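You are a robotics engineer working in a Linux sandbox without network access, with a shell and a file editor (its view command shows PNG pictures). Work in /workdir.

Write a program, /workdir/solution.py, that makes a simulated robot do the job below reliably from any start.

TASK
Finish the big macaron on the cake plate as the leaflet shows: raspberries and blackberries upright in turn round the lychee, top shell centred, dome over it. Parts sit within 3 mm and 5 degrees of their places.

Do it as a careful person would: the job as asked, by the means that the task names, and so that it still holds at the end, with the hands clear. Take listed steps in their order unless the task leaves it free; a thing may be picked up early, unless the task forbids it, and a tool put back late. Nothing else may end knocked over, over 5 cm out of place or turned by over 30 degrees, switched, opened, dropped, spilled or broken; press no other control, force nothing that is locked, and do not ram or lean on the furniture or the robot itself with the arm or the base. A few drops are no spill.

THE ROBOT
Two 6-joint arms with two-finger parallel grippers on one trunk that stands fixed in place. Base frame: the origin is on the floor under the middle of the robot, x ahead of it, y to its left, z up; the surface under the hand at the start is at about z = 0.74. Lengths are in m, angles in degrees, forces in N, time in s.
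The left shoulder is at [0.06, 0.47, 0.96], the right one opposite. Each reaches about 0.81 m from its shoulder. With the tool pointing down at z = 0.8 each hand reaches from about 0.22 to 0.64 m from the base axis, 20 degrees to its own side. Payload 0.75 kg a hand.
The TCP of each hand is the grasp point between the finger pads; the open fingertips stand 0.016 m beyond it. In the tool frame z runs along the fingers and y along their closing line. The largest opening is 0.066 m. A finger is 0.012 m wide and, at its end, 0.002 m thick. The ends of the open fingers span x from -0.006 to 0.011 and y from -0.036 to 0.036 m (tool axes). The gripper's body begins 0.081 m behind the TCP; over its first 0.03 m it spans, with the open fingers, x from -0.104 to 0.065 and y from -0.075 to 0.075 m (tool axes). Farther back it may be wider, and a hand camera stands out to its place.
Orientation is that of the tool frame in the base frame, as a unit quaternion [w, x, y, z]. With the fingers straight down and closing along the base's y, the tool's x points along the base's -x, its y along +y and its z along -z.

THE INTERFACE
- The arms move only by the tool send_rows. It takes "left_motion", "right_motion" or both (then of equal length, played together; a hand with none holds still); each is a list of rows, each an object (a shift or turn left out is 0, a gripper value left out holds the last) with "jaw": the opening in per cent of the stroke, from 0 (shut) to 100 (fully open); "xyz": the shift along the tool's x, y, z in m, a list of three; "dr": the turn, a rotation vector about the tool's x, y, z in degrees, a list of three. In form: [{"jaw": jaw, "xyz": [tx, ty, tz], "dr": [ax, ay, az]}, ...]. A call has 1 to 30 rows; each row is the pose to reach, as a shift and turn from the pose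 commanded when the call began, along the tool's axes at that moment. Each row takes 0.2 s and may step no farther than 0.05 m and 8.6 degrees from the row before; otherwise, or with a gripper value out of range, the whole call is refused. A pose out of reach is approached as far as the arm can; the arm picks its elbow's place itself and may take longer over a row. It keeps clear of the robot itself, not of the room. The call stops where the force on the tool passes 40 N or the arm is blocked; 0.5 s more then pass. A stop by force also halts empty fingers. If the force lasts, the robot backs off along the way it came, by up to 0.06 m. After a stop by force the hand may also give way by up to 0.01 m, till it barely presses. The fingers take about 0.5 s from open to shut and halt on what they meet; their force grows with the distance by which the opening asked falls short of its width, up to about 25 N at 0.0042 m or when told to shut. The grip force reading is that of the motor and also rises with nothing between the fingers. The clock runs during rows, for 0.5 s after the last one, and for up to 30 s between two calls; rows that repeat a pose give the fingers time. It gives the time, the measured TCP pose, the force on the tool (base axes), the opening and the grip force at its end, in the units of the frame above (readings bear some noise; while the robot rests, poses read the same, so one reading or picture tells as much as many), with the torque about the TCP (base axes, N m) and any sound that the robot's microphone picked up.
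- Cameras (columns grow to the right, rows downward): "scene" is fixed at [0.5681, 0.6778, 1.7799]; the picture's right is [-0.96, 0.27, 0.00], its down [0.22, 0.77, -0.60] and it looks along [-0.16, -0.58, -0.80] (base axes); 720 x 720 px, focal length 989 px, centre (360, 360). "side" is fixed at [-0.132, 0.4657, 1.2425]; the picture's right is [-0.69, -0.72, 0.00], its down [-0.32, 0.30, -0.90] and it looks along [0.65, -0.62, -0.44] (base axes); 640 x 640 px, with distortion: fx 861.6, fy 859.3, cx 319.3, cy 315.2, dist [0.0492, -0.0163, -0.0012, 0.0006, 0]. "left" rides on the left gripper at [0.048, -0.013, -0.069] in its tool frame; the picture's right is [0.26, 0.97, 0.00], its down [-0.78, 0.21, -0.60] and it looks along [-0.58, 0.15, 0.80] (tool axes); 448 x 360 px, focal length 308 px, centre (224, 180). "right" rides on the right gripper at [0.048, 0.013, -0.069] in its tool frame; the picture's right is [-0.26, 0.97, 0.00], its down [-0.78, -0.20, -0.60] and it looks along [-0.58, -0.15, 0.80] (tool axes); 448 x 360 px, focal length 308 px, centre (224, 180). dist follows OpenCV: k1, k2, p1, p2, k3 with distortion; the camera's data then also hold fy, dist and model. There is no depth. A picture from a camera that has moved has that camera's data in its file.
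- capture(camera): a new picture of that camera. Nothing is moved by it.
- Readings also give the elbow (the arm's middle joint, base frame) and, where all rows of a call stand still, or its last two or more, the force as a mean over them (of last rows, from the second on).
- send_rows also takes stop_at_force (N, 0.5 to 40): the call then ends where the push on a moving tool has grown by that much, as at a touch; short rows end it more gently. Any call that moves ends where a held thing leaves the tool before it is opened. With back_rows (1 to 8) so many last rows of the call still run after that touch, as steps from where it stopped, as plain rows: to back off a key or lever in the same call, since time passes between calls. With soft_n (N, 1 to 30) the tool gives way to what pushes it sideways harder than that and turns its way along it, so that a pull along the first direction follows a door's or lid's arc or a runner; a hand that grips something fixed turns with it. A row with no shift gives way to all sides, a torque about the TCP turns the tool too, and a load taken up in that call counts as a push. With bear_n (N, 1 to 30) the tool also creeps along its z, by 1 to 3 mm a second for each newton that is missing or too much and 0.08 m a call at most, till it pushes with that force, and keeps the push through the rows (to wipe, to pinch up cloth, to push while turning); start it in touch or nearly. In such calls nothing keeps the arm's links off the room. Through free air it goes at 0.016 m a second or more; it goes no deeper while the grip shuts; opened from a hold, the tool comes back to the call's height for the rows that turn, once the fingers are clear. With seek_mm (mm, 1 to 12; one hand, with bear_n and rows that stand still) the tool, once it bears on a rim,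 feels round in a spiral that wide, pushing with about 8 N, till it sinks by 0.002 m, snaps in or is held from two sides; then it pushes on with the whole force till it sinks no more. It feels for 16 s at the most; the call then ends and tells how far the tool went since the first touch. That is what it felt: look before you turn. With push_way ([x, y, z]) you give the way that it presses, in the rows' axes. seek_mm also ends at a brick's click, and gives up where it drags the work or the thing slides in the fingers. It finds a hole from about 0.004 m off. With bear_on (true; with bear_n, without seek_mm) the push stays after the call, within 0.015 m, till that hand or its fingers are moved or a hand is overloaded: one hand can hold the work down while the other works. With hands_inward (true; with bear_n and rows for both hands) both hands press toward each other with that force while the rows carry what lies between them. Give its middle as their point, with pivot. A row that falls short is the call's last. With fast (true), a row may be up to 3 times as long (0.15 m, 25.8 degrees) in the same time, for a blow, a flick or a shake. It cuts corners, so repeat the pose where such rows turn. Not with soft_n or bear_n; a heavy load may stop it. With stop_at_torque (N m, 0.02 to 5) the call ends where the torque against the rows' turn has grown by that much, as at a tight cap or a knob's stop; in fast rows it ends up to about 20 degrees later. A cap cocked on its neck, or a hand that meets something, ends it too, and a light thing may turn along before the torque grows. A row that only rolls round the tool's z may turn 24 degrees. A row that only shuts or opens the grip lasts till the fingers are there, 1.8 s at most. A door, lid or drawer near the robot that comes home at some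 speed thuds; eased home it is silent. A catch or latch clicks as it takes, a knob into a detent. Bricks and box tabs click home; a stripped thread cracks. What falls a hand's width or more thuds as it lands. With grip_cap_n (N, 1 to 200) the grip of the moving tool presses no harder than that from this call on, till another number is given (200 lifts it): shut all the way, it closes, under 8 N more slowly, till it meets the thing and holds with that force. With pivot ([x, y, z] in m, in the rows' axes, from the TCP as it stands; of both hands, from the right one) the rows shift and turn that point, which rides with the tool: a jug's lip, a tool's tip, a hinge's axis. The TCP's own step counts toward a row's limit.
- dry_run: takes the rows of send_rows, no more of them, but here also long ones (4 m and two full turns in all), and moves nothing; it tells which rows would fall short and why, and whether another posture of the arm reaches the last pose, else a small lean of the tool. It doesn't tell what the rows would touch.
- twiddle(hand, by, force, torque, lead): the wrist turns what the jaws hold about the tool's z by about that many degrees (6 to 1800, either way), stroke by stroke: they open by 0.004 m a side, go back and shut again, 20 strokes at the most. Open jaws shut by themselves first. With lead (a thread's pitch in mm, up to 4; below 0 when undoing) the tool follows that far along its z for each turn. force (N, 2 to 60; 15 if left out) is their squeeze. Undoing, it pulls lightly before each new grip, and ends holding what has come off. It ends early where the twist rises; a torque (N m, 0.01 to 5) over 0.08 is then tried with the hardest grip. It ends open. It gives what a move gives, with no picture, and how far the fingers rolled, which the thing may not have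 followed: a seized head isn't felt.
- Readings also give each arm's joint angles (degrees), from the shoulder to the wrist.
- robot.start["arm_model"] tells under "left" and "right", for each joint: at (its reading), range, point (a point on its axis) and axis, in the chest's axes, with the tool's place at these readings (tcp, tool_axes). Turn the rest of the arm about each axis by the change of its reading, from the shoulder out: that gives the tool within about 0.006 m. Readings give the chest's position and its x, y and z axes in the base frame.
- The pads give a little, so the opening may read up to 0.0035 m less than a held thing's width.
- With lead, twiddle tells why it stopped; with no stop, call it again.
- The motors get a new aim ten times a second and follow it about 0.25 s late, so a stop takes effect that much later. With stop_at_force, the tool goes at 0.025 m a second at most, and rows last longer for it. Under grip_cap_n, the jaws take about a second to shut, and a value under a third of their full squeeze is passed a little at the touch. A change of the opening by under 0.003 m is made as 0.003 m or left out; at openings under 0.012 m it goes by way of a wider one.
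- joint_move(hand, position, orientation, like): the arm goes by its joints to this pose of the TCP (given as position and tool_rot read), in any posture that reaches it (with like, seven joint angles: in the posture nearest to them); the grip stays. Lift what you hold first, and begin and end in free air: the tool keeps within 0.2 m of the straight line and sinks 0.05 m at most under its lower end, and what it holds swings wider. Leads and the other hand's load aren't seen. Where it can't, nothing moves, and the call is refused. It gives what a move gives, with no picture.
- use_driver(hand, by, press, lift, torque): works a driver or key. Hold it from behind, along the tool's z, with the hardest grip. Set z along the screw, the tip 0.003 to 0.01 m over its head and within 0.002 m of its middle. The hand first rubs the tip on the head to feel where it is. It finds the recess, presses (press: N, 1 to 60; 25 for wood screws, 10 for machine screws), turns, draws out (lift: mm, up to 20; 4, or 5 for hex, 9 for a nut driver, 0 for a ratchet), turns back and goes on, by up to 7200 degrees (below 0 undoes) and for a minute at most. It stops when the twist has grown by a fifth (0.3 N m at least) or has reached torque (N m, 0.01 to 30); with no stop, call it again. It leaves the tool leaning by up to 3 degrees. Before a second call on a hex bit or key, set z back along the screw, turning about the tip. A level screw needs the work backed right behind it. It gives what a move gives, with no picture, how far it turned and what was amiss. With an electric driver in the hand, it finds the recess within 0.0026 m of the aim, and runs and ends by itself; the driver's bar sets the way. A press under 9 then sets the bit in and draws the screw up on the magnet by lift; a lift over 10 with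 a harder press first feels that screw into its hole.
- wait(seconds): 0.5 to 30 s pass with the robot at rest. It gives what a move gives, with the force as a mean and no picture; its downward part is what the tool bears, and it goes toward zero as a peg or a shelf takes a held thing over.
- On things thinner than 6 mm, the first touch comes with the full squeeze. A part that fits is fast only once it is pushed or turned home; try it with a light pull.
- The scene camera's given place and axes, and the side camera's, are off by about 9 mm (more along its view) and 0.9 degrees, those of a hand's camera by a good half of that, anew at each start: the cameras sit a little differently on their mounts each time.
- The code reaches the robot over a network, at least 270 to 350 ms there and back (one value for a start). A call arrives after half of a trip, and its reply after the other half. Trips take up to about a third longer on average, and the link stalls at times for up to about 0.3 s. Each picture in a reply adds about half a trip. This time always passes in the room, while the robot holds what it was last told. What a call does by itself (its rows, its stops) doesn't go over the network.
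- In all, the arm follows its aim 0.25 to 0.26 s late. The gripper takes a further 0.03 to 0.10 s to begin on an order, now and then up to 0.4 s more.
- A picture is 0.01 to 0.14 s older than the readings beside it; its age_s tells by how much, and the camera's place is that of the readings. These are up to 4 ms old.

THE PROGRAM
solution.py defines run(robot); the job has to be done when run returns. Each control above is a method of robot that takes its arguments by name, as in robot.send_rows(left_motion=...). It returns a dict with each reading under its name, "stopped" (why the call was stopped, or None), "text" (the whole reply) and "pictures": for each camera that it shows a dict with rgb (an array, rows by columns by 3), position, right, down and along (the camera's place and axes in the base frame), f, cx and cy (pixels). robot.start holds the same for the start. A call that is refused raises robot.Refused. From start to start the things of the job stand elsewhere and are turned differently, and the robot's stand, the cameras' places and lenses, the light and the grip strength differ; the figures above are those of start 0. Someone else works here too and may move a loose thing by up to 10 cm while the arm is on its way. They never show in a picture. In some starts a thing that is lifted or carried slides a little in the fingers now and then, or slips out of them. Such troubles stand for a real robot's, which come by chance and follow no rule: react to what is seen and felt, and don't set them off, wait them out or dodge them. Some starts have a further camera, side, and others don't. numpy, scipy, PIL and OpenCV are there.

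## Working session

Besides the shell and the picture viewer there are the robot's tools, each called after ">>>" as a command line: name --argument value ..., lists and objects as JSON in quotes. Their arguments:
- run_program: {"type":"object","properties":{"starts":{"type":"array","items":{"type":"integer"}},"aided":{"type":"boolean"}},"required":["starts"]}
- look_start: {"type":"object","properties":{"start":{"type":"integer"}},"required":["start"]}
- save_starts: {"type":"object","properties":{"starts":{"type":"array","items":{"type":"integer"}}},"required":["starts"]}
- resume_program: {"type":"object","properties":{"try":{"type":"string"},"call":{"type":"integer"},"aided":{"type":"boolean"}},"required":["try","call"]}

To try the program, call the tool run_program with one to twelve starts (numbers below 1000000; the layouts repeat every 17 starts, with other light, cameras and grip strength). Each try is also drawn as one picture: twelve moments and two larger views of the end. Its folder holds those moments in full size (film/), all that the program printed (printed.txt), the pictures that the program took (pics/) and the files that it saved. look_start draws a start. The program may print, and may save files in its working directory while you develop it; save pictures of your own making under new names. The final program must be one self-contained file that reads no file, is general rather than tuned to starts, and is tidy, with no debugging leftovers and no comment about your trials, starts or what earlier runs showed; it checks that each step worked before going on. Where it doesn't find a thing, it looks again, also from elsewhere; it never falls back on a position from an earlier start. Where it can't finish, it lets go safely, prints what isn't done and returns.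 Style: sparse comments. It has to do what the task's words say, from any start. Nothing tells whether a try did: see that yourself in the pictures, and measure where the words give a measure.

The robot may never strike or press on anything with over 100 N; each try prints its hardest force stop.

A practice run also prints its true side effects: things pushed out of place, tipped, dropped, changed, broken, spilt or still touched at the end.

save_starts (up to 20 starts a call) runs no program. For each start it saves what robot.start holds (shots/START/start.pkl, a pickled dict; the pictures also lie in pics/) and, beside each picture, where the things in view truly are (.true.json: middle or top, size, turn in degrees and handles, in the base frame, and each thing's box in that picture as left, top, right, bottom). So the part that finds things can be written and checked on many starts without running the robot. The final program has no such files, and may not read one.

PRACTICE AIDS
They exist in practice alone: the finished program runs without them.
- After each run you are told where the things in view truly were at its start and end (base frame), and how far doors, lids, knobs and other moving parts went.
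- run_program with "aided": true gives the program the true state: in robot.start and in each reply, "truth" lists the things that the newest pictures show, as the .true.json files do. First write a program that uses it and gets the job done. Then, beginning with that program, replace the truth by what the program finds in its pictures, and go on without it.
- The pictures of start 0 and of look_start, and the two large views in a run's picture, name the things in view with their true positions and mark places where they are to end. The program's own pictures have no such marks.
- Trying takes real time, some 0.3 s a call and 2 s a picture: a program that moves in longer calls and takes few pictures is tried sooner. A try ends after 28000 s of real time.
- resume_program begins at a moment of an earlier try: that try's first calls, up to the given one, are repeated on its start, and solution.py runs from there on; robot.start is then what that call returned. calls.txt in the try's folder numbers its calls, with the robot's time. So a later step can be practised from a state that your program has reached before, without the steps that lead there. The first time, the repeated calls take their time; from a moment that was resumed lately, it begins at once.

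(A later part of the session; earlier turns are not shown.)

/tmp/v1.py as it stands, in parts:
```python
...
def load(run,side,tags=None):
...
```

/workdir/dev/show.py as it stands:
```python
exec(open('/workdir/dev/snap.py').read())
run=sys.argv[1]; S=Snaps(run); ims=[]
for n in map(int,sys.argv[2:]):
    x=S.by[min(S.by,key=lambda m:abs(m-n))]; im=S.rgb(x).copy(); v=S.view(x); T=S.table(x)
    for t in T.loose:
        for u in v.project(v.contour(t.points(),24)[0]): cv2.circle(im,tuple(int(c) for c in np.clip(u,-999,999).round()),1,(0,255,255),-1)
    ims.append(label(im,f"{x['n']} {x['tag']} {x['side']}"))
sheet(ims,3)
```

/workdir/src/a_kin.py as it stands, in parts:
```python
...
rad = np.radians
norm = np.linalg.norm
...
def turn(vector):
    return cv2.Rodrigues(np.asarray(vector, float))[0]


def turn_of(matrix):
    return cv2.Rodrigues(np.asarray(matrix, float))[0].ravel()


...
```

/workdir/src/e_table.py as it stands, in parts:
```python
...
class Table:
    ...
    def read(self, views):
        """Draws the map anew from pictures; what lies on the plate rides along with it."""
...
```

>>> run_program --starts '[102,103,104,105,106,107,108,109,110,111,112,113]'

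```text
start 102: the program ran to its end; ended at 783 s after 326 calls; force stops 0; side effects: none; picture: runs/018_start102/film.png
truly, at the start (base frame, m): cake plate middle [0.491, -0.088, 0.757], turned -110.0 degrees; raspberry middle [0.369, 0.203, 0.754], turned -97.0 degrees; blackberry middle [0.407, 0.096, 0.754], turned -47.0 degrees; raspberry middle [0.363, 0.153, 0.754], turned 3.0 degrees; blackberry middle [0.47, 0.19, 0.754], turned 53.0 degrees; raspberry middle [0.356, 0.102, 0.754], turned 103.0 degrees; blackberry middle [0.464, 0.14, 0.754], turned 153.0 degrees; raspberry middle [0.42, 0.197, 0.754], turned -157.0 degrees; blackberry middle [0.457, 0.089, 0.754], turned -107.0 degrees; peeled lychee middle [0.413, 0.146, 0.753], turned -97.0 degrees; rose topped shell middle [0.315, -0.266, 0.76], turned 172.0 degrees; cake dome middle [0.506, -0.333, 0.798], turned 84.0 degrees; shell saucer middle [0.301, -0.237, 0.742], turned -91.0 degrees; fruit dish middle [0.413, 0.146, 0.745], turned -97.0 degrees; leaflet middle [0.724, -0.082, 0.873], turned -93.0 degrees
truly, at the end (base frame, m): cake plate middle [0.491, -0.088, 0.757], turned -110.0 degrees; raspberry middle [0.463, -0.102, 0.78], turned -128.0 degrees; blackberry middle [0.462, -0.077, 0.78], turned -44.0 degrees; raspberry middle [0.52, -0.075, 0.78], turned 3.0 degrees; blackberry middle [0.481, -0.118, 0.78], turned -36.0 degrees; raspberry middle [0.505, -0.117, 0.78], turned 79.0 degrees; blackberry middle [0.502, -0.058, 0.78], turned -172.0 degrees; raspberry middle [0.476, -0.059, 0.78], turned -137.0 degrees; blackberry middle [0.521, -0.1, 0.78], turned -107.0 degrees; peeled lychee middle [0.489, -0.087, 0.779], turned -143.0 degrees; rose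 topped shell middle [0.491, -0.088, 0.807], turned 175.0 degrees; cake dome middle [0.493, -0.088, 0.808], turned 108.0 degrees; green macaron box middle [0.325, -0.605, 0.762], turned -2.0 degrees; address label middle [0.505, -0.65, 0.815], turned -90.0 degrees; shell saucer middle [0.301, -0.237, 0.742], turned -91.0 degrees; pink macaron box middle [0.325, -0.688, 0.762], turned 1.0 degrees
The macaron is finished and under its dome.

calls 326 pics 113 time 783.0

start 103: the program ran to its end; ended at 1346 s after 530 calls; force stops 0; side effects: none; picture: runs/018_start103/film.png
truly, at the start (base frame, m): cake plate middle [0.452, -0.041, 0.757], turned -90.0 degrees; raspberry middle [0.401, 0.207, 0.754], turned -89.0 degrees; blackberry middle [0.454, 0.106, 0.754], turned -39.0 degrees; raspberry middle [0.402, 0.156, 0.754], turned 11.0 degrees; blackberry middle [0.503, 0.209, 0.754], turned 61.0 degrees; raspberry middle [0.403, 0.105, 0.754], turned 111.0 degrees; blackberry middle [0.504, 0.158, 0.754], turned 161.0 degrees; raspberry middle [0.452, 0.208, 0.754], turned -149.0 degrees; blackberry middle [0.505, 0.107, 0.754], turned -99.0 degrees; peeled lychee middle [0.453, 0.157, 0.753], turned -89.0 degrees; rose topped shell middle [0.287, -0.062, 0.757], turned -119.0 degrees; cake dome middle [0.534, -0.301, 0.798], turned 50.0 degrees; fruit dish middle [0.453, 0.157, 0.745], turned -89.0 degrees; shell saucer middle [0.32, -0.245, 0.742], turned -90.0 degrees
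truly, at the end (base frame, m): cake plate middle [0.452, -0.041, 0.757], turned -90.0 degrees; raspberry middle [0.43, -0.018, 0.78], turned -106.0 degrees; blackberry middle [0.452, 0.103, 0.754], turned -32.0 degrees; raspberry middle [0.474, -0.065, 0.78], turned 37.0 degrees; blackberry middle [0.503, 0.209, 0.754], turned 61.0 degrees; raspberry middle [0.475, -0.018, 0.78], turned 109.0 degrees; blackberry middle [0.504, 0.158, 0.754], turned 161.0 degrees; raspberry middle [0.43, -0.064, 0.78], turned -140.0 degrees; blackberry middle [0.504, 0.108, 0.754], turned -100.0 degrees; peeled lychee middle [0.453, 0.157, 0.753], turned -89.0 degrees; rose topped shell middle [0.287, -0.062, 0.757], turned -119.0 degrees; cake dome middle [0.534, -0.301, 0.798], turned 50.0 degrees; green macaron box middle [0.325, -0.605, 0.762], turned -2.0 degrees; address label middle [0.505, -0.65, 0.815], turned -90.0 degrees; pink macaron box middle [0.325, -0.688, 0.762], turned 1.0 degrees; shell saucer middle [0.32, -0.245, 0.742], turned -90.0 degrees
Not done: blackberry, lychee, top shell, dome (send_rows was refused: row 16 steps farther than a row can; nothing moved).
[82 222s] TROUBLE the plate isn't where it was|[129 338s] TROUBLE the plate isn't where it was|[175 454s] TROUBLE the plate isn't where it was|[287 711s] TROUBLE send_rows was refused: row 16 steps farther than a row can; nothing moved|[316 787s] TROUBLE send_rows was refused: row 16 steps farther than a row can; nothing moved|[357 902s] TROUBLE the plate isn't where it was|[400 1016s] TROUBLE the plate isn't where it was|[447 1137s] TROUBLE the plate isn't where it was|[491 1251s] TROUBLE the plate isn't where it was|[526 1332s] TROUBLE send_rows was refused: row 16 steps farther than a row c
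calls 530 pics 181 time 1345.7

start 104: the program ran to its end; ended at 852 s after 369 calls; force stops 0; side effects: none; picture: runs/018_start104/film.png
truly, at the start (base frame, m): cake plate middle [0.406, -0.114, 0.757], turned 44.0 degrees; raspberry middle [0.429, 0.171, 0.754], turned -93.0 degrees; blackberry middle [0.475, 0.066, 0.754], turned -43.0 degrees; raspberry middle [0.427, 0.12, 0.754], turned 7.0 degrees; blackberry middle [0.531, 0.165, 0.754], turned 57.0 degrees; raspberry middle [0.424, 0.069, 0.754], turned 107.0 degrees; blackberry middle [0.529, 0.114, 0.754], turned 157.0 degrees; raspberry middle [0.48, 0.168, 0.754], turned -153.0 degrees; blackberry middle [0.526, 0.063, 0.754], turned -103.0 degrees; peeled lychee middle [0.478, 0.117, 0.753], turned -93.0 degrees; rose topped shell middle [0.437, -0.397, 0.759], turned 104.0 degrees; cake dome middle [0.691, -0.362, 0.798], turned -52.0 degrees; fruit dish middle [0.478, 0.117, 0.745], turned -93.0 degrees
truly, at the end (base frame, m): cake plate middle [0.406, -0.114, 0.757], turned 44.0 degrees; raspberry middle [0.428, -0.136, 0.78], turned -116.0 degrees; blackberry middle [0.438, -0.115, 0.78], turned -22.0 degrees; raspberry middle [0.383, -0.137, 0.78], turned 26.0 degrees; blackberry middle [0.406, -0.146, 0.78], turned -2.0 degrees; raspberry middle [0.428, -0.092, 0.78], turned 96.0 degrees; blackberry middle [0.406, -0.082, 0.78], turned 173.0 degrees; raspberry middle [0.383, -0.091, 0.78], turned 175.0 degrees; blackberry middle [0.374, -0.112, 0.78], turned -142.0 degrees; peeled lychee middle [0.406, -0.114, 0.779], turned -77.0 degrees; rose topped shell middle [0.405, -0.114, 0.807], turned 139.0 degrees; cake dome middle [0.405, -0.114,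 0.808], turned -15.0 degrees; shell saucer middle [0.461, -0.324, 0.742], turned -103.0 degrees; green macaron box middle [0.375, -0.655, 0.762], turned -2.0 degrees; pink macaron box middle [0.375, -0.738, 0.762], turned 1.0 degrees; address label middle [0.555, -0.7, 0.815], turned -90.0 degrees
The macaron is finished and under its dome.
[121 291s] TROUBLE the raspberry wasn't caught
calls 369 pics 124 time 852.4

start 105: the program ran to its end; ended at 1106 s after 444 calls; force stops 0; side effects: none; picture: runs/018_start105/film.png
truly, at the start (base frame, m): cake plate middle [0.246, -0.101, 0.757], turned 180.0 degrees; raspberry middle [0.385, 0.117, 0.754], turned -91.0 degrees; blackberry middle [0.434, 0.014, 0.754], turned -41.0 degrees; raspberry middle [0.384, 0.066, 0.754], turned 9.0 degrees; blackberry middle [0.487, 0.115, 0.754], turned 59.0 degrees; raspberry middle [0.383, 0.015, 0.754], turned 109.0 degrees; blackberry middle [0.486, 0.064, 0.754], turned 159.0 degrees; raspberry middle [0.436, 0.116, 0.754], turned -151.0 degrees; blackberry middle [0.485, 0.013, 0.754], turned -101.0 degrees; peeled lychee middle [0.435, 0.065, 0.753], turned -91.0 degrees; rose topped shell middle [0.436, -0.195, 0.757], turned 150.0 degrees; cake dome middle [0.404, -0.417, 0.798], turned -118.0 degrees; fruit dish middle [0.435, 0.065, 0.745], turned -91.0 degrees; shell saucer middle [0.27, -0.295, 0.742], turned -90.0 degrees; leaflet middle [0.647, -0.176, 0.873], turned -89.0 degrees
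truly, at the end (base frame, m): cake plate middle [0.246, -0.101, 0.757], turned 180.0 degrees; raspberry middle [0.269, -0.078, 0.78], turned -114.0 degrees; blackberry middle [0.277, -0.1, 0.78], turned -25.0 degrees; raspberry middle [0.224, -0.123, 0.78], turned 105.0 degrees; blackberry middle [0.245, -0.069, 0.78], turned 94.0 degrees; raspberry middle [0.267, -0.123, 0.78], turned 110.0 degrees; blackberry middle [0.245, -0.133, 0.78], turned 97.0 degrees; raspberry middle [0.225, -0.078, 0.78], turned 90.0 degrees; blackberry middle [0.215, -0.102, 0.78], turned -4.0 degrees; peeled lychee middle [0.246, -0.102, 0.779], turned -170.0 degrees; rose topped shell middle [0.244, -0.103, 0.807], turned 177.0 degrees; cake dome middle [0.404, -0.417, 0.798], turned -118.0 degrees; shell saucer middle [0.27, -0.295, 0.742], turned -90.0 degrees; green macaron box middle [0.275, -0.655, 0.762], turned -2.0 degrees; address label middle [0.455, -0.7, 0.815], turned -90.0 degrees; label feeder middle [0.481, -0.7, 0.777], turned -90.0 degrees
Not done: dome (send_rows was refused: row 17 steps farther than a row can; nothing moved).
[290 710s] TROUBLE send_rows was refused: row 17 steps farther than a row can; nothing moved|[315 772s] TROUBLE send_rows was refused: row 17 steps farther than a row can; nothing moved|[340 836s] TROUBLE send_rows was refused: row 17 steps farther than a row can; nothing moved|[365 899s] TROUBLE send_rows was refused: row 19 steps farther than a row can; nothing moved|[390 963s] TROUBLE send_rows was refused: row 20 steps farther than a row can; nothing moved|[415 1027s] TROUBLE send_rows was refused: row 17 steps farther than a row can; nothing moved|[440 1090s] TROUBLE send_rows was refused
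calls 444 pics 150 time 1105.4

start 106: the program ran to its end; ended at 611 s after 265 calls; force stops 0; side effects: none; picture: runs/018_start106/film.png
truly, at the start (base frame, m): cake plate middle [0.373, 0.001, 0.757], turned -82.0 degrees; raspberry middle [0.312, 0.261, 0.754], turned -86.0 degrees; blackberry middle [0.371, 0.164, 0.754], turned -36.0 degrees; raspberry middle [0.316, 0.211, 0.754], turned 14.0 degrees; blackberry middle [0.414, 0.269, 0.754], turned 64.0 degrees; raspberry middle [0.32, 0.16, 0.754], turned 114.0 degrees; blackberry middle [0.418, 0.218, 0.754], turned 164.0 degrees; raspberry middle [0.363, 0.265, 0.754], turned -146.0 degrees; blackberry middle [0.422, 0.168, 0.754], turned -96.0 degrees; peeled lychee middle [0.367, 0.214, 0.753], turned -86.0 degrees; rose topped shell middle [0.31, -0.206, 0.76], turned 0.0 degrees; cake dome middle [0.492, -0.268, 0.798], turned -146.0 degrees; fruit dish middle [0.367, 0.214, 0.745], turned -86.0 degrees; shell saucer middle [0.323, -0.25, 0.742], turned -95.0 degrees
truly, at the end (base frame, m): cake plate middle [0.373, 0.001, 0.757], turned -82.0 degrees; raspberry middle [0.399, -0.019, 0.78], turned -101.0 degrees; blackberry middle [0.404, 0.005, 0.78], turned -56.0 degrees; raspberry middle [0.348, 0.02, 0.78], turned 2.0 degrees; blackberry middle [0.34, -0.003, 0.78], turned 29.0 degrees; raspberry middle [0.392, 0.027, 0.78], turned 111.0 degrees; blackberry middle [0.368, 0.032, 0.78], turned -167.0 degrees; raspberry middle [0.353, -0.024, 0.78], turned -174.0 degrees; blackberry middle [0.376, -0.031, 0.78], turned -65.0 degrees; peeled lychee middle [0.373, 0.001, 0.779], turned -84.0 degrees; rose topped shell middle [0.372, 0.001, 0.807],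 turned 9.0 degrees; cake dome middle [0.373, 0.002, 0.808], turned -114.0 degrees; green macaron box middle [0.325, -0.555, 0.762], turned -2.0 degrees; address label middle [0.505, -0.6, 0.815], turned -90.0 degrees; pink macaron box middle [0.325, -0.638, 0.762], turned 1.0 degrees; shell saucer middle [0.323, -0.25, 0.742], turned -95.0 degrees
The macaron is finished and under its dome.

calls 265 pics 94 time 610.6

start 107: the program ran to its end; ended at 745 s after 349 calls; force stops 0; side effects: none; picture: runs/018_start107/film.png
truly, at the start (base frame, m): cake plate middle [0.352, -0.167, 0.757], turned 155.0 degrees; raspberry middle [0.425, 0.128, 0.754], turned -94.0 degrees; blackberry middle [0.469, 0.023, 0.754], turned -44.0 degrees; raspberry middle [0.421, 0.077, 0.754], turned 6.0 degrees; blackberry middle [0.526, 0.121, 0.754], turned 56.0 degrees; raspberry middle [0.418, 0.026, 0.754], turned 106.0 degrees; blackberry middle [0.523, 0.07, 0.754], turned 156.0 degrees; raspberry middle [0.476, 0.124, 0.754], turned -154.0 degrees; blackberry middle [0.52, 0.019, 0.754], turned -104.0 degrees; peeled lychee middle [0.472, 0.073, 0.753], turned -94.0 degrees; rose topped shell middle [0.341, -0.407, 0.76], turned -100.0 degrees; cake dome middle [0.499, -0.374, 0.798], turned -82.0 degrees; fruit dish middle [0.472, 0.073, 0.745], turned -94.0 degrees; shell saucer middle [0.314, -0.384, 0.742], turned -82.0 degrees; leaflet middle [0.696, -0.252, 0.873], turned -87.0 degrees
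truly, at the end (base frame, m): cake plate middle [0.352, -0.167, 0.757], turned 155.0 degrees; raspberry middle [0.339, -0.195, 0.78], turned -116.0 degrees; blackberry middle [0.342, -0.137, 0.78], turned -61.0 degrees; raspberry middle [0.381, -0.181, 0.78], turned 23.0 degrees; blackberry middle [0.382, -0.158, 0.78], turned 78.0 degrees; raspberry middle [0.366, -0.138, 0.78], turned 99.0 degrees; blackberry middle [0.321, -0.177, 0.78], turned 147.0 degrees; raspberry middle [0.322, -0.154, 0.78], turned -158.0 degrees; blackberry middle [0.362, -0.196, 0.78], turned -145.0 degrees; peeled lychee middle [0.353, -0.168, 0.779], turned -85.0 degrees; rose topped shell middle [0.353, -0.167, 0.807], turned -65.0 degrees; cake dome middle [0.352, -0.167, 0.808], turned -48.0 degrees; shell saucer middle [0.314, -0.384, 0.742], turned -82.0 degrees; green macaron box middle [0.325, -0.705, 0.762], turned -2.0 degrees; address label middle [0.505, -0.75, 0.815], turned -90.0 degrees; pink macaron box middle [0.325, -0.788, 0.762], turned 1.0 degrees
The macaron is finished and under its dome.

calls 349 pics 117 time 745.0

start 108: the program ran to its end; ended at 1042 s after 428 calls; force stops 0; side effects: none; picture: runs/018_start108/film.png
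truly, at the start (base frame, m): cake plate middle [0.554, -0.094, 0.757], turned 127.0 degrees; raspberry middle [0.468, 0.219, 0.754], turned -94.0 degrees; blackberry middle [0.512, 0.114, 0.754], turned -44.0 degrees; raspberry middle [0.465, 0.168, 0.754], turned 6.0 degrees; blackberry middle [0.57, 0.212, 0.754], turned 56.0 degrees; raspberry middle [0.461, 0.117, 0.754], turned 106.0 degrees; blackberry middle [0.566, 0.161, 0.754], turned 156.0 degrees; raspberry middle [0.519, 0.215, 0.754], turned -154.0 degrees; blackberry middle [0.563, 0.11, 0.754], turned -104.0 degrees; peeled lychee middle [0.515, 0.164, 0.753], turned -94.0 degrees; rose topped shell middle [0.332, -0.272, 0.76], turned 152.0 degrees; cake dome middle [0.587, -0.368, 0.798], turned 69.0 degrees; fruit dish middle [0.515, 0.164, 0.745], turned -94.0 degrees; shell saucer middle [0.339, -0.204, 0.742], turned -86.0 degrees
truly, at the end (base frame, m): cake plate middle [0.554, -0.094, 0.757], turned 127.0 degrees; raspberry middle [0.574, -0.119, 0.78], turned -154.0 degrees; blackberry middle [0.558, -0.062, 0.78], turned -103.0 degrees; raspberry middle [0.529, -0.112, 0.78], turned -41.0 degrees; blackberry middle [0.584, -0.099, 0.78], turned 44.0 degrees; raspberry middle [0.579, -0.074, 0.78], turned 58.0 degrees; blackberry middle [0.55, -0.125, 0.78], turned 83.0 degrees; raspberry middle [0.535, -0.068, 0.78], turned 150.0 degrees; blackberry middle [0.523, -0.089, 0.78], turned -84.0 degrees; peeled lychee middle [0.552, -0.095, 0.779], turned -115.0 degrees; rose topped shell middle [0.554, -0.094, 0.807], turned 176.0 degrees; cake dome middle [0.554, -0.095, 0.808], turned 98.0 degrees; green macaron box middle [0.375, -0.605, 0.762], turned -2.0 degrees; pink macaron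 box middle [0.375, -0.688, 0.762], turned 1.0 degrees; address label middle [0.555, -0.65, 0.815], turned -90.0 degrees; shell saucer middle [0.339, -0.204, 0.742], turned -86.0 degrees
The macaron is finished and under its dome.

calls 428 pics 138 time 1042.0

start 109: the program ran to its end; ended at 717 s after 321 calls; force stops 0; side effects: none; picture: runs/018_start109/film.png
truly, at the start (base frame, m): cake plate middle [0.417, -0.141, 0.757], turned -103.0 degrees; raspberry middle [0.386, 0.112, 0.754], turned -87.0 degrees; blackberry middle [0.443, 0.013, 0.754], turned -37.0 degrees; raspberry middle [0.389, 0.062, 0.754], turned 13.0 degrees; blackberry middle [0.488, 0.118, 0.754], turned 63.0 degrees; raspberry middle [0.392, 0.011, 0.754], turned 113.0 degrees; blackberry middle [0.491, 0.067, 0.754], turned 163.0 degrees; raspberry middle [0.437, 0.115, 0.754], turned -147.0 degrees; blackberry middle [0.493, 0.016, 0.754], turned -97.0 degrees; peeled lychee middle [0.44, 0.064, 0.753], turned -87.0 degrees; rose topped shell middle [0.293, -0.35, 0.76], turned -78.0 degrees; cake dome middle [0.478, -0.36, 0.798], turned 101.0 degrees; shell saucer middle [0.312, -0.352, 0.742], turned -104.0 degrees; fruit dish middle [0.44, 0.064, 0.745], turned -87.0 degrees; leaflet middle [0.71, -0.118, 0.873], turned -87.0 degrees
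truly, at the end (base frame, m): cake plate middle [0.417, -0.141, 0.757], turned -103.0 degrees; raspberry middle [0.4, -0.114, 0.78], turned -72.0 degrees; blackberry middle [0.386, -0.134, 0.78], turned -24.0 degrees; raspberry middle [0.443, -0.126, 0.78], turned -4.0 degrees; blackberry middle [0.409, -0.172, 0.78], turned -3.0 degrees; raspberry middle [0.435, -0.167, 0.78], turned 97.0 degrees; blackberry middle [0.424, -0.11, 0.78], turned 113.0 degrees; raspberry middle [0.389, -0.158, 0.78], turned -168.0 degrees; blackberry middle [0.448, -0.148, 0.78], turned -81.0 degrees; peeled lychee middle [0.419, -0.141, 0.779], turned -111.0 degrees; rose topped shell middle [0.417, -0.14, 0.807], turned -62.0 degrees; cake dome middle [0.418, -0.141, 0.808], turned 128.0 degrees; shell saucer middle [0.312, -0.352, 0.742], turned -104.0 degrees; green macaron box middle [0.325, -0.705, 0.762], turned -2.0 degrees; address label middle [0.505, -0.75, 0.815], turned -90.0 degrees; pink macaron box middle [0.325, -0.788, 0.762], turned 1.0 degrees
The macaron is finished and under its dome.

calls 321 pics 110 time 716.8

start 110: the program ran to its end; ended at 704 s after 312 calls; force stops 0; side effects: none; picture: runs/018_start110/film.png
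truly, at the start (base frame, m): cake plate middle [0.469, -0.158, 0.757], turned 90.0 degrees; raspberry middle [0.431, 0.098, 0.754], turned -99.0 degrees; blackberry middle [0.466, -0.011, 0.754], turned -49.0 degrees; raspberry middle [0.423, 0.047, 0.754], turned 1.0 degrees; blackberry middle [0.532, 0.083, 0.754], turned 51.0 degrees; raspberry middle [0.416, -0.003, 0.754], turned 101.0 degrees; blackberry middle [0.524, 0.032, 0.754], turned 151.0 degrees; raspberry middle [0.481, 0.09, 0.754], turned -159.0 degrees; blackberry middle [0.517, -0.018, 0.754], turned -109.0 degrees; peeled lychee middle [0.474, 0.04, 0.753], turned -99.0 degrees; rose topped shell middle [0.286, -0.337, 0.76], turned -114.0 degrees; cake dome middle [0.5, -0.355, 0.798], turned -102.0 degrees; fruit dish middle [0.474, 0.04, 0.745], turned -99.0 degrees; shell saucer middle [0.308, -0.346, 0.742], turned -87.0 degrees
truly, at the end (base frame, m): cake plate middle [0.469, -0.158, 0.757], turned 90.0 degrees; raspberry middle [0.447, -0.136, 0.78], turned -85.0 degrees; blackberry middle [0.468, -0.19, 0.78], turned -81.0 degrees; raspberry middle [0.492, -0.135, 0.78], turned -15.0 degrees; blackberry middle [0.436, -0.157, 0.78], turned 55.0 degrees; raspberry middle [0.492, -0.18, 0.78], turned 83.0 degrees; blackberry middle [0.501, -0.159, 0.78], turned 176.0 degrees; raspberry middle [0.446, -0.181, 0.78], turned 174.0 degrees; blackberry middle [0.469, -0.127, 0.78], turned -138.0 degrees; peeled lychee middle [0.469, -0.158, 0.779], turned -100.0 degrees; rose topped shell middle [0.469, -0.158, 0.807], turned -106.0 degrees; cake dome middle [0.469, -0.158, 0.808], turned -80.0 degrees; shell saucer middle [0.308, -0.346, 0.742], turned -87.0 degrees; green macaron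 box middle [0.325, -0.705, 0.762], turned -2.0 degrees; address label middle [0.505, -0.75, 0.815], turned -90.0 degrees; pink macaron box middle [0.325, -0.788, 0.762], turned 1.0 degrees
The macaron is finished and under its dome.

calls 312 pics 108 time 703.6

start 111: the program ran to its end; ended at 615 s after 268 calls; force stops 0; side effects: none; picture: runs/018_start111/film.png
truly, at the start (base frame, m): cake plate middle [0.372, -0.016, 0.757], turned -4.0 degrees; raspberry middle [0.379, 0.24, 0.754], turned -99.0 degrees; blackberry middle [0.413, 0.131, 0.754], turned -49.0 degrees; raspberry middle [0.371, 0.19, 0.754], turned 1.0 degrees; blackberry middle [0.48, 0.223, 0.754], turned 51.0 degrees; raspberry middle [0.363, 0.139, 0.754], turned 101.0 degrees; blackberry middle [0.472, 0.173, 0.754], turned 151.0 degrees; raspberry middle [0.429, 0.232, 0.754], turned -159.0 degrees; blackberry middle [0.463, 0.123, 0.754], turned -109.0 degrees; peeled lychee middle [0.421, 0.181, 0.753], turned -99.0 degrees; rose topped shell middle [0.351, -0.26, 0.759], turned 96.0 degrees; cake dome middle [0.494, -0.317, 0.798], turned 11.0 degrees; shell saucer middle [0.315, -0.177, 0.742], turned -84.0 degrees; fruit dish middle [0.421, 0.181, 0.745], turned -99.0 degrees; leaflet middle [0.729, -0.137, 0.873], turned -81.0 degrees
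truly, at the end (base frame, m): cake plate middle [0.372, -0.016, 0.757], turned -4.0 degrees; raspberry middle [0.35, 0.009, 0.78], turned -122.0 degrees; blackberry middle [0.374, 0.016, 0.78], turned -31.0 degrees; raspberry middle [0.396, 0.005, 0.78], turned -10.0 degrees; blackberry middle [0.34, -0.013, 0.78], turned 8.0 degrees; raspberry middle [0.393, -0.039, 0.78], turned 91.0 degrees; blackberry middle [0.404, -0.017, 0.78], turned 108.0 degrees; raspberry middle [0.347, -0.037, 0.78], turned 172.0 degrees; blackberry middle [0.37, -0.048, 0.78], turned -86.0 degrees; peeled lychee middle [0.372, -0.016, 0.779], turned -112.0 degrees; rose topped shell middle [0.372, -0.017, 0.807], turned 115.0 degrees; cake dome middle [0.372, -0.016, 0.808], turned 47.0 degrees; green macaron box middle [0.325, -0.555, 0.762], turned -2.0 degrees; address label middle [0.505, -0.6, 0.815], turned -90.0 degrees; pink macaron box middle [0.325, -0.638, 0.762], turned 1.0 degrees; label feeder middle [0.531, -0.6, 0.777], turned -90.0 degrees
The macaron is finished and under its dome.

calls 268 pics 94 time 615.2

start 112: the program ran to its end; ended at 688 s after 316 calls; force stops 0; side effects: none; picture: runs/018_start112/film.png
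truly, at the start (base frame, m): cake plate middle [0.412, -0.122, 0.757], turned 10.0 degrees; raspberry middle [0.336, 0.154, 0.754], turned -93.0 degrees; blackberry middle [0.382, 0.05, 0.754], turned -43.0 degrees; raspberry middle [0.334, 0.103, 0.754], turned 7.0 degrees; blackberry middle [0.438, 0.149, 0.754], turned 57.0 degrees; raspberry middle [0.331, 0.052, 0.754], turned 107.0 degrees; blackberry middle [0.436, 0.098, 0.754], turned 157.0 degrees; raspberry middle [0.387, 0.152, 0.754], turned -153.0 degrees; blackberry middle [0.433, 0.047, 0.754], turned -103.0 degrees; peeled lychee middle [0.385, 0.101, 0.753], turned -93.0 degrees; rose topped shell middle [0.347, -0.348, 0.76], turned 71.0 degrees; cake dome middle [0.541, -0.34, 0.798], turned 98.0 degrees; fruit dish middle [0.385, 0.101, 0.745], turned -93.0 degrees; shell saucer middle [0.37, -0.308, 0.742], turned -115.0 degrees
truly, at the end (base frame, m): cake plate middle [0.412, -0.122, 0.757], turned 10.0 degrees; raspberry middle [0.438, -0.141, 0.78], turned -123.0 degrees; blackberry middle [0.416, -0.154, 0.78], turned -78.0 degrees; raspberry middle [0.43, -0.097, 0.78], turned -11.0 degrees; blackberry middle [0.38, -0.127, 0.78], turned 72.0 degrees; raspberry middle [0.385, -0.105, 0.78], turned 93.0 degrees; blackberry middle [0.444, -0.117, 0.78], turned -179.0 degrees; raspberry middle [0.393, -0.148, 0.78], turned 176.0 degrees; blackberry middle [0.406, -0.09, 0.78], turned -133.0 degrees; peeled lychee middle [0.411, -0.124, 0.779], turned -106.0 degrees; rose topped shell middle [0.41, -0.121, 0.807], turned 93.0 degrees; cake dome middle [0.413, -0.121, 0.808], turned 127.0 degrees; shell saucer middle [0.37, -0.308, 0.742], turned -115.0 degrees; green macaron box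 middle [0.375, -0.655, 0.762], turned -2.0 degrees; pink macaron box middle [0.375, -0.738, 0.762], turned 1.0 degrees; address label middle [0.555, -0.7, 0.815], turned -90.0 degrees
The macaron is finished and under its dome.

calls 316 pics 114 time 687.5

start 113: the program ran to its end; ended at 752 s after 331 calls; force stops 0; side effects: none; picture: runs/018_start113/film.png
truly, at the start (base frame, m): cake plate middle [0.419, -0.109, 0.757], turned -112.0 degrees; raspberry middle [0.378, 0.172, 0.754], turned -95.0 degrees; blackberry middle [0.42, 0.066, 0.754], turned -45.0 degrees; raspberry middle [0.373, 0.121, 0.754], turned 5.0 degrees; blackberry middle [0.479, 0.163, 0.754], turned 55.0 degrees; raspberry middle [0.369, 0.07, 0.754], turned 105.0 degrees; blackberry middle [0.475, 0.112, 0.754], turned 155.0 degrees; raspberry middle [0.429, 0.167, 0.754], turned -155.0 degrees; blackberry middle [0.47, 0.061, 0.754], turned -105.0 degrees; peeled lychee middle [0.424, 0.117, 0.753], turned -95.0 degrees; rose topped shell middle [0.374, -0.419, 0.759], turned 131.0 degrees; cake dome middle [0.568, -0.314, 0.798], turned -74.0 degrees; fruit dish middle [0.424, 0.117, 0.745], turned -95.0 degrees; shell saucer middle [0.355, -0.338, 0.742], turned -73.0 degrees
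truly, at the end (base frame, m): cake plate middle [0.419, -0.109, 0.757], turned -112.0 degrees; raspberry middle [0.389, -0.121, 0.78], turned -118.0 degrees; blackberry middle [0.449, -0.12, 0.78], turned -54.0 degrees; raspberry middle [0.449, -0.097, 0.78], turned -31.0 degrees; blackberry middle [0.406, -0.139, 0.78], turned -26.0 degrees; raspberry middle [0.432, -0.137, 0.78], turned 86.0 degrees; blackberry middle [0.43, -0.08, 0.78], turned 163.0 degrees; raspberry middle [0.405, -0.079, 0.78], turned -143.0 degrees; blackberry middle [0.389, -0.097, 0.78], turned -79.0 degrees; peeled lychee middle [0.418, -0.109, 0.779], turned -83.0 degrees; rose topped shell middle [0.417, -0.108, 0.807], turned 167.0 degrees; cake dome middle [0.419, -0.109, 0.808], turned -46.0 degrees; shell saucer middle [0.355, -0.338, 0.742], turned -73.0 degrees; green macaron box middle [0.375, -0.655, 0.762], turned -2.0 degrees; pink macaron box middle [0.375, -0.738, 0.762], turned 1.0 degrees; address label middle [0.555, -0.7, 0.815], turned -90.0 degrees
The macaron is finished and under its dome.

calls 331 pics 113 time 751.8
```

```bash
cd /workdir; grep -B2 "plate isn't" runs/018_start103/dbg.txt | cut -c1-120 | grep -v '^--' | grep ' plate \['; grep 'plan\|^\[.*cal \|align' runs/018_start103/dbg.txt | cut -c1-190 | head -20; python3 dev/show.py 018_start103 82 129 175 111 70 357
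```

```text
[82 222s]  plate [14.7575 -1.4777 -0.1221] 0.1508 0.4253 0.1081
[129 338s]  plate [0.9923 0.7224 1.7307] -0.09761 0.4914 0.09357
[175 454s]  plate [-2.4574  0.1755  1.3791] 0.01615 0.4626 0.1242
[357 902s]  plate [ 0.801   0.0365 -1.5769] -0.2207 0.5187 0.1439
[400 1016s]  plate [ 1.6986  0.0904 -3.3045] -0.5661 0.4963 0.1955
[447 1137s]  plate [5.9841 0.1587 1.5304] -0.3852 0.3918 0.2
[491 1251s]  plate [-1.4312  8.7647  0.3526] -0.1888 0.4104 0.2
[25 56s] cal right 12 12 [ 0.      0.1854  0.0279  3.3144 -0.347   0.5064] -0.2745
[27 60s] cal right 28 16 [ 0.     -0.2778  0.0417  4.0981  1.3805  0.1411] 0.3062
[29 66s] cal right 36 16 [ 0.     -0.6795  0.801   3.98    1.132  -0.2284] 0.3644
[31 70s] cal right 38 16 [-0.     -0.6343  0.8057  3.9015  1.1557 -0.2522] 0.5184
[33 75s] cal right 47 16 [-0.     -0.6174  0.7176  3.8938  1.2755 -0.1575] 0.1616
[35 79s] cal right 55 16 [-0.     -0.5667  0.5973  3.8945  1.3805 -0.0022] 0.05551
[38 89s] cal left 8 8 [ 0.     -0.4982 -0.424  -0.5445 -0.2145 -0.1864] 0.2259
[40 94s] cal left 16 8 [ 0.     -0.3772 -0.1629 -2.0769 -0.1681  2.3847] -0.05668
[42 100s] cal left 22 8 [ 0.     -0.0897 -0.4083 -2.6082 -0.3687  2.0638] -0.07435
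[44 104s] cal left 28 8 [ 0.      0.0621 -0.267  -2.7959 -0.396   2.4725] -0.1414
[46 108s] cal left 34 8 [ 0.     -0.0601 -0.2492 -2.7917 -0.3034  2.4054] -0.662
[48 112s] cal left 42 16 [ 0.     -0.1486 -0.2064 -2.7908 -0.3263  2.4403] -0.9924
[48 112s] align [0. 0.] [np.float64(1.3451095888848784e-05), np.float64(-4.162931963102356e-06)]
[70 189s] plan 1.296 left raspberry [0.4118 0.1145 0.744 ] 0 pick [  0.604 -45.302  12.      0.018] put [  0.195 -53.577  12.      0.007] seat 3 [ 0.4128 -0.0081  0.7702]
[116 306s] plan 1.42 left raspberry [0.4113 0.1152 0.744 ] 0 pick [  0.604 -45.28   12.      0.018] put [  0.318 -71.537  12.      0.007] seat 3 [ 0.4128 -0.0075  0.7708]
[160 416s] plan 1.423 left raspberry [0.4109 0.1157 0.744 ] 0 pick [  0.604 -45.271  12.      0.018] put [  0.321 -35.556  12.      0.007] seat 3 [ 0.4126 -0.0076  0.7709]
[206 533s] plan 1.452 left raspberry [0.4086 0.2164 0.744 ] 0 pick [  0.606 -36.04    6.      0.018] put [  0.721 -53.554   6.      0.007] seat 3 [ 0.4128 -0.0078  0.7707]
[225 577s] plan 2.756 left raspberry [0.4109 0.1158 0.744 ] 0 pick [  0.721 -45.263  17.      0.018] put [  1.035 -48.318  17.      0.007] seat 1 [ 0.4864 -0.0088  0.7692]
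[241 608s] plan 3.548 left raspberry [0.4598 0.218  0.744 ] 0 pick [  1.25  -62.223  22.      0.018] put [  0.623 -53.968  22.      0.007] seat 5 [ 0.4424 -0.0557  0.7693]
[263 652s] plan 5.078 left raspberry [0.4102 0.1655 0.744 ] 0 pick [  1.474 -77.015  26.      0.018] put [  1.265 -50.833  26.      0.007] seat 7 [ 0.4873 -0.0546  0.7692]
```

View /tmp/a.png

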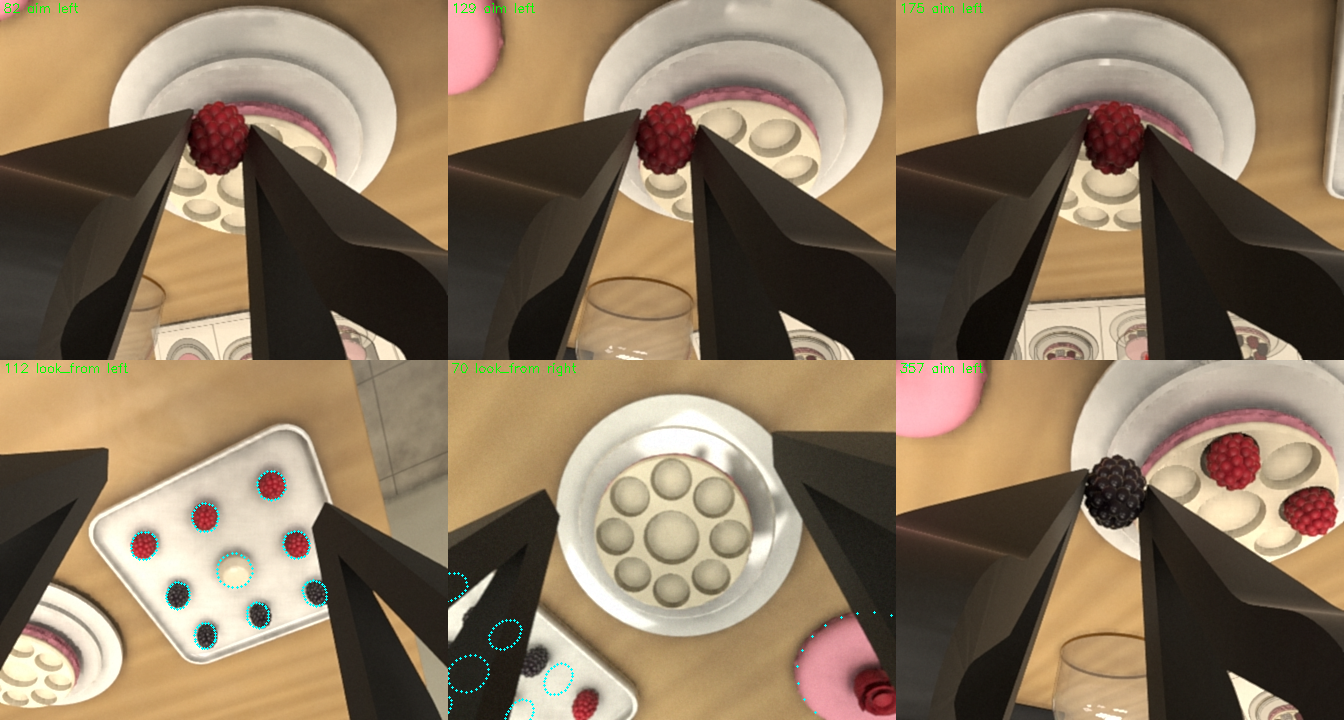

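```bash
cd /workdir; grep -h ' align ' runs/01[4-8]_*/dbg.txt | sed 's/np.float64//g; s/^\[[^]]*\] align//' | python3 -c "
import sys,re,numpy as np
R=[]
for l in sys.stdin:
    v=np.array(re.findall(r'-?\d+\.?\d*(?:e-?\d+)?',l),float); m=v[2:-2].reshape(-1,2); R.append((np.hypot(*m.T).round(0).tolist(),v[-2:].round(1).tolist()))
print(R); print(np.std([r[1] for r in R],0))"
cat > /tmp/t.py <<'E'
exec(open('/workdir/dev/snap.py').read())
for run in ('018_start103','018_start105'):
    d=pickle.load(open(f'/workdir/runs/{run}/log.pkl','rb'))
    for n,(name,kw,r) in enumerate(d['log']):
        if isinstance(r,tuple):
            rows=[v for k,v in kw.items() if 'motion' in k][0]
            P=np.array([[0,0,0]]+[x['xyz'] for x in rows]); Rs=[np.eye(3)]+[turn(rad(x['dr'])) for x in rows]
            print(run,n,(1e3*norm(np.diff(P,axis=0),axis=1)).max().round(),np.round([np.degrees(norm(turn_of(a.T@b))) for a,b in zip(Rs,Rs[1:])],1)); break
E
python3 /tmp/t.py; sed -n '/^\[11[0-9] /,/^\[122 /p' runs/018_start104/dbg.txt | cut -c1-160 | tail -18
```

```text
[([15.0, 16.0], [0.7, -1.0]), ([21.0, 23.0], [-1.2, 1.4]), ([28.0], [1.5, -1.6]), ([4.0, 6.0], [-0.2, -0.4]), ([6.0, 12.0], [-0.8, -0.5]), ([21.0, 18.0], [1.2, -1.1]), ([15.0, 24.0], [-0.5, -1.5]), ([20.0, 18.0], [-1.6, -0.9]), ([4.0, 5.0], [0.1, 0.4]), ([18.0, 14.0], [1.7, 0.5]), ([3.0, 6.0], [0.0, 0.4]), ([16.0, 13.0], [1.3, 0.7]), ([22.0], [1.0, 1.6]), ([19.0, 20.0], [-1.6, -0.7]), ([16.0, 21.0], [-0.4, -1.4]), ([3.0, 2.0], [0.2, 0.1]), ([17.0, 23.0], [-0.3, -1.6]), ([15.0, 16.0], [0.8, -1.0]), ([16.0, 11.0], [1.1, 0.7]), ([21.0, 24.0], [-1.7, 0.9]), ([17.0, 18.0], [-0.4, -1.3]), ([4.0, 6.0], [0.3, 0.3]), ([16.0, 19.0], [-0.3, -1.4]), ([12.0, 12.0], [0.7, -0.7]), ([27.0], [1.4, -1.7]), ([4.0, 8.0], [-0.3, -0.5]), ([3.0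, 5.0], [-0.3, -0.2]), ([19.0, 16.0], [0.9, -1.1]), ([22.0, 20.0], [-1.7, -1.0]), ([16.0, 10.0], [1.4, 0.1]), ([14.0, 15.0], [0.7, -1.0]), ([], [0.0, -0.0]), ([4.0, 6.0], [-0.3, -0.3]), ([19.0, 21.0], [-1.3, 1.1]), ([5.0, 7.0], [-0.4, -0.4]), ([21.0, 18.0], [1.2, -1.1]), ([16.0, 21.0], [-0.5, -1.4]), ([20.0, 17.0], [-1.6, -0.8]), ([5.0, 5.0], [0.2, 0.4]), ([16.0, 12.0], [1.5, 0.4]), ([3.0, 5.0], [-0.1, 0.3]), ([16.0, 11.0], [1.2, 0.4])]
[0.98840213 0.87727999]
018_start103 286 10.0 [1.  0.5 1.4 2.3 3.1 3.9 4.6 5.3 5.9 6.5 7.  7.5 7.9 8.3 8.6 8.8 9.  9.2 9.3 9.3 9.2 9.1 8.9 8.7 8.4 8.  7.6 7.1 6.5 5.8]
018_start105 289 3.0 [0.7 0.5 1.6 2.5 3.4 4.2 5.  5.7 6.3 6.9 7.4 7.9 8.2 8.5 8.8 9.  9.1 9.1 9.1 9.1 8.9 8.8 8.5 8.2 7.9 7.5 7.  6.5 5.9 5.3]
[347 805s]  plate [-1.0942 -0.0045  0.8491] -0.2069 0.4875 1
[347 805s]  outline top shell [-0.0122  0.0959 -1.0398] -1.039 1 0.9196 1
[347 805s]   sits 9 top shell 0.7834 0.7012
[347 805s] TRUTH 
[347 805s] plan 1.514 right dome [ 0.6875 -0.3628  0.74  ] 0 pick [ 0.514  9.693 17.     0.018] put [ 0.    46.147 17.     0.014] seat 10 [ 0.4027 -0.1136  0.75
[349 811s]  outline dome [ 0.3102 -0.6276 -0.224 ] -0.5145 1 0.9375 0.9245
[351 814s]  outline dome [-0.3787  0.0012 -0.4902] -0.9445 1 0.8958 0.9858
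[356 822s]  outline dome [ 0.5623 -0.0961 -0.0866] -0.1404 0.75 0.8889 0.9997
[356 822s]  closed 0.023 [-0.5184  0.5185 -3.6581] 0
[359 830s]  in hand [ 0.2774  0.1483 -0.2381] 0.75 0.9167 0.023
[359 830s]  plate [0.7954 0.4988 0.0577] -1.673e-10 0.4167 1
[361 834s]  in hand [ 0.0113  0.0472 -0.0054] 0.75 0.9167 0.023
[361 834s]  plate [-0.2848 -0.165   0.3941] 1.114e-10 0.4444 0.8125
[364 840s]  down [0.1735 0.1189 0.9475] 2.2 
[368 848s]  plate [-0.4082 -0.1036 -0.2963] -6.525e-10 0.9167 0.9848
[368 848s]  outline dome [-0.7636 -1.0139 -0.3909] -2.225 1 0.875 0.9816
[368 848s]   sits 10 dome 1.072 0
[368 848s] TRUTH 
```

```bash
cd /workdir; awk -F'[][ ]' '$2>=104 && $2<=121' runs/018_start104/dbg.txt | cut -c1-180; python3 dev/show.py 018_start104 110 112 115 117 120 121
```

```text
[105 252s]  plate [0.0751 0.0658 0.1532] -0.03996 0.5682 0.8343
[105 252s]  outline raspberry None 0 0 0 None
[105 252s]  pattern raspberry [-0.8914  0.4315  0.3022] 0.01477 1 0.6669674 1
[105 252s]   sits 3 raspberry 0.9467 0.01477
[105 252s] plan 5.386 right raspberry [0.4239 0.122  0.744 ] 0 pick [ 1.391 58.443 30.     0.018] put [ 0.881 12.324 30.     0.007] seat 7 [ 0.428  -0.135   0.7717]
[108 268s]  outline raspberry [ 0.9228 -1.5367  0.5967] 1.237 1 0.9792 0.9474
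[108 268s]  pattern raspberry [-0.0496 -2.1902  1.8119] 0.006563 0.9961 0.51757205 0.974
[110 272s]  outline raspberry [-0.2751 -0.1982  0.5964] 0.8955 1 0.9375 0.7897
[110 272s]  pattern raspberry [0.114  0.2648 0.6042] 0.007982 0.9956 0.33636624 0.7993
[112 275s]  outline raspberry [ 0.6033  0.8969 -0.5651] -0.8913 0.8542 0.9024 0.7981
[112 275s]  pattern raspberry [0.2467 0.7317 0.3189] 0.01914 0.9724 0.33515364 0.8468
[112 275s]  closed 0.0182 [-0.8047  0.2339  4.1548] 0.01914
[114 278s]  outline raspberry [-0.8436 -0.8176  0.6902] 1.071 1 0.9375 0.8891
[114 278s]  pattern raspberry [-1.4046 -1.026   1.628 ] 0.001957 0.9845 0.40819025 0.9268
[120 288s]  outline raspberry [ 1.7375  0.6705 -0.8162] -1.27 0.8333 0.925 0.7834
[120 288s]  pattern raspberry [1.2275 0.3674 0.1365] 0.01559 0.9605 0.31772262 0.8305
[120 288s]  closed 0.0175 [-0.9432  0.0725  3.566 ] 0.01559
[121 291s] TROUBLE the raspberry wasn't caught
```

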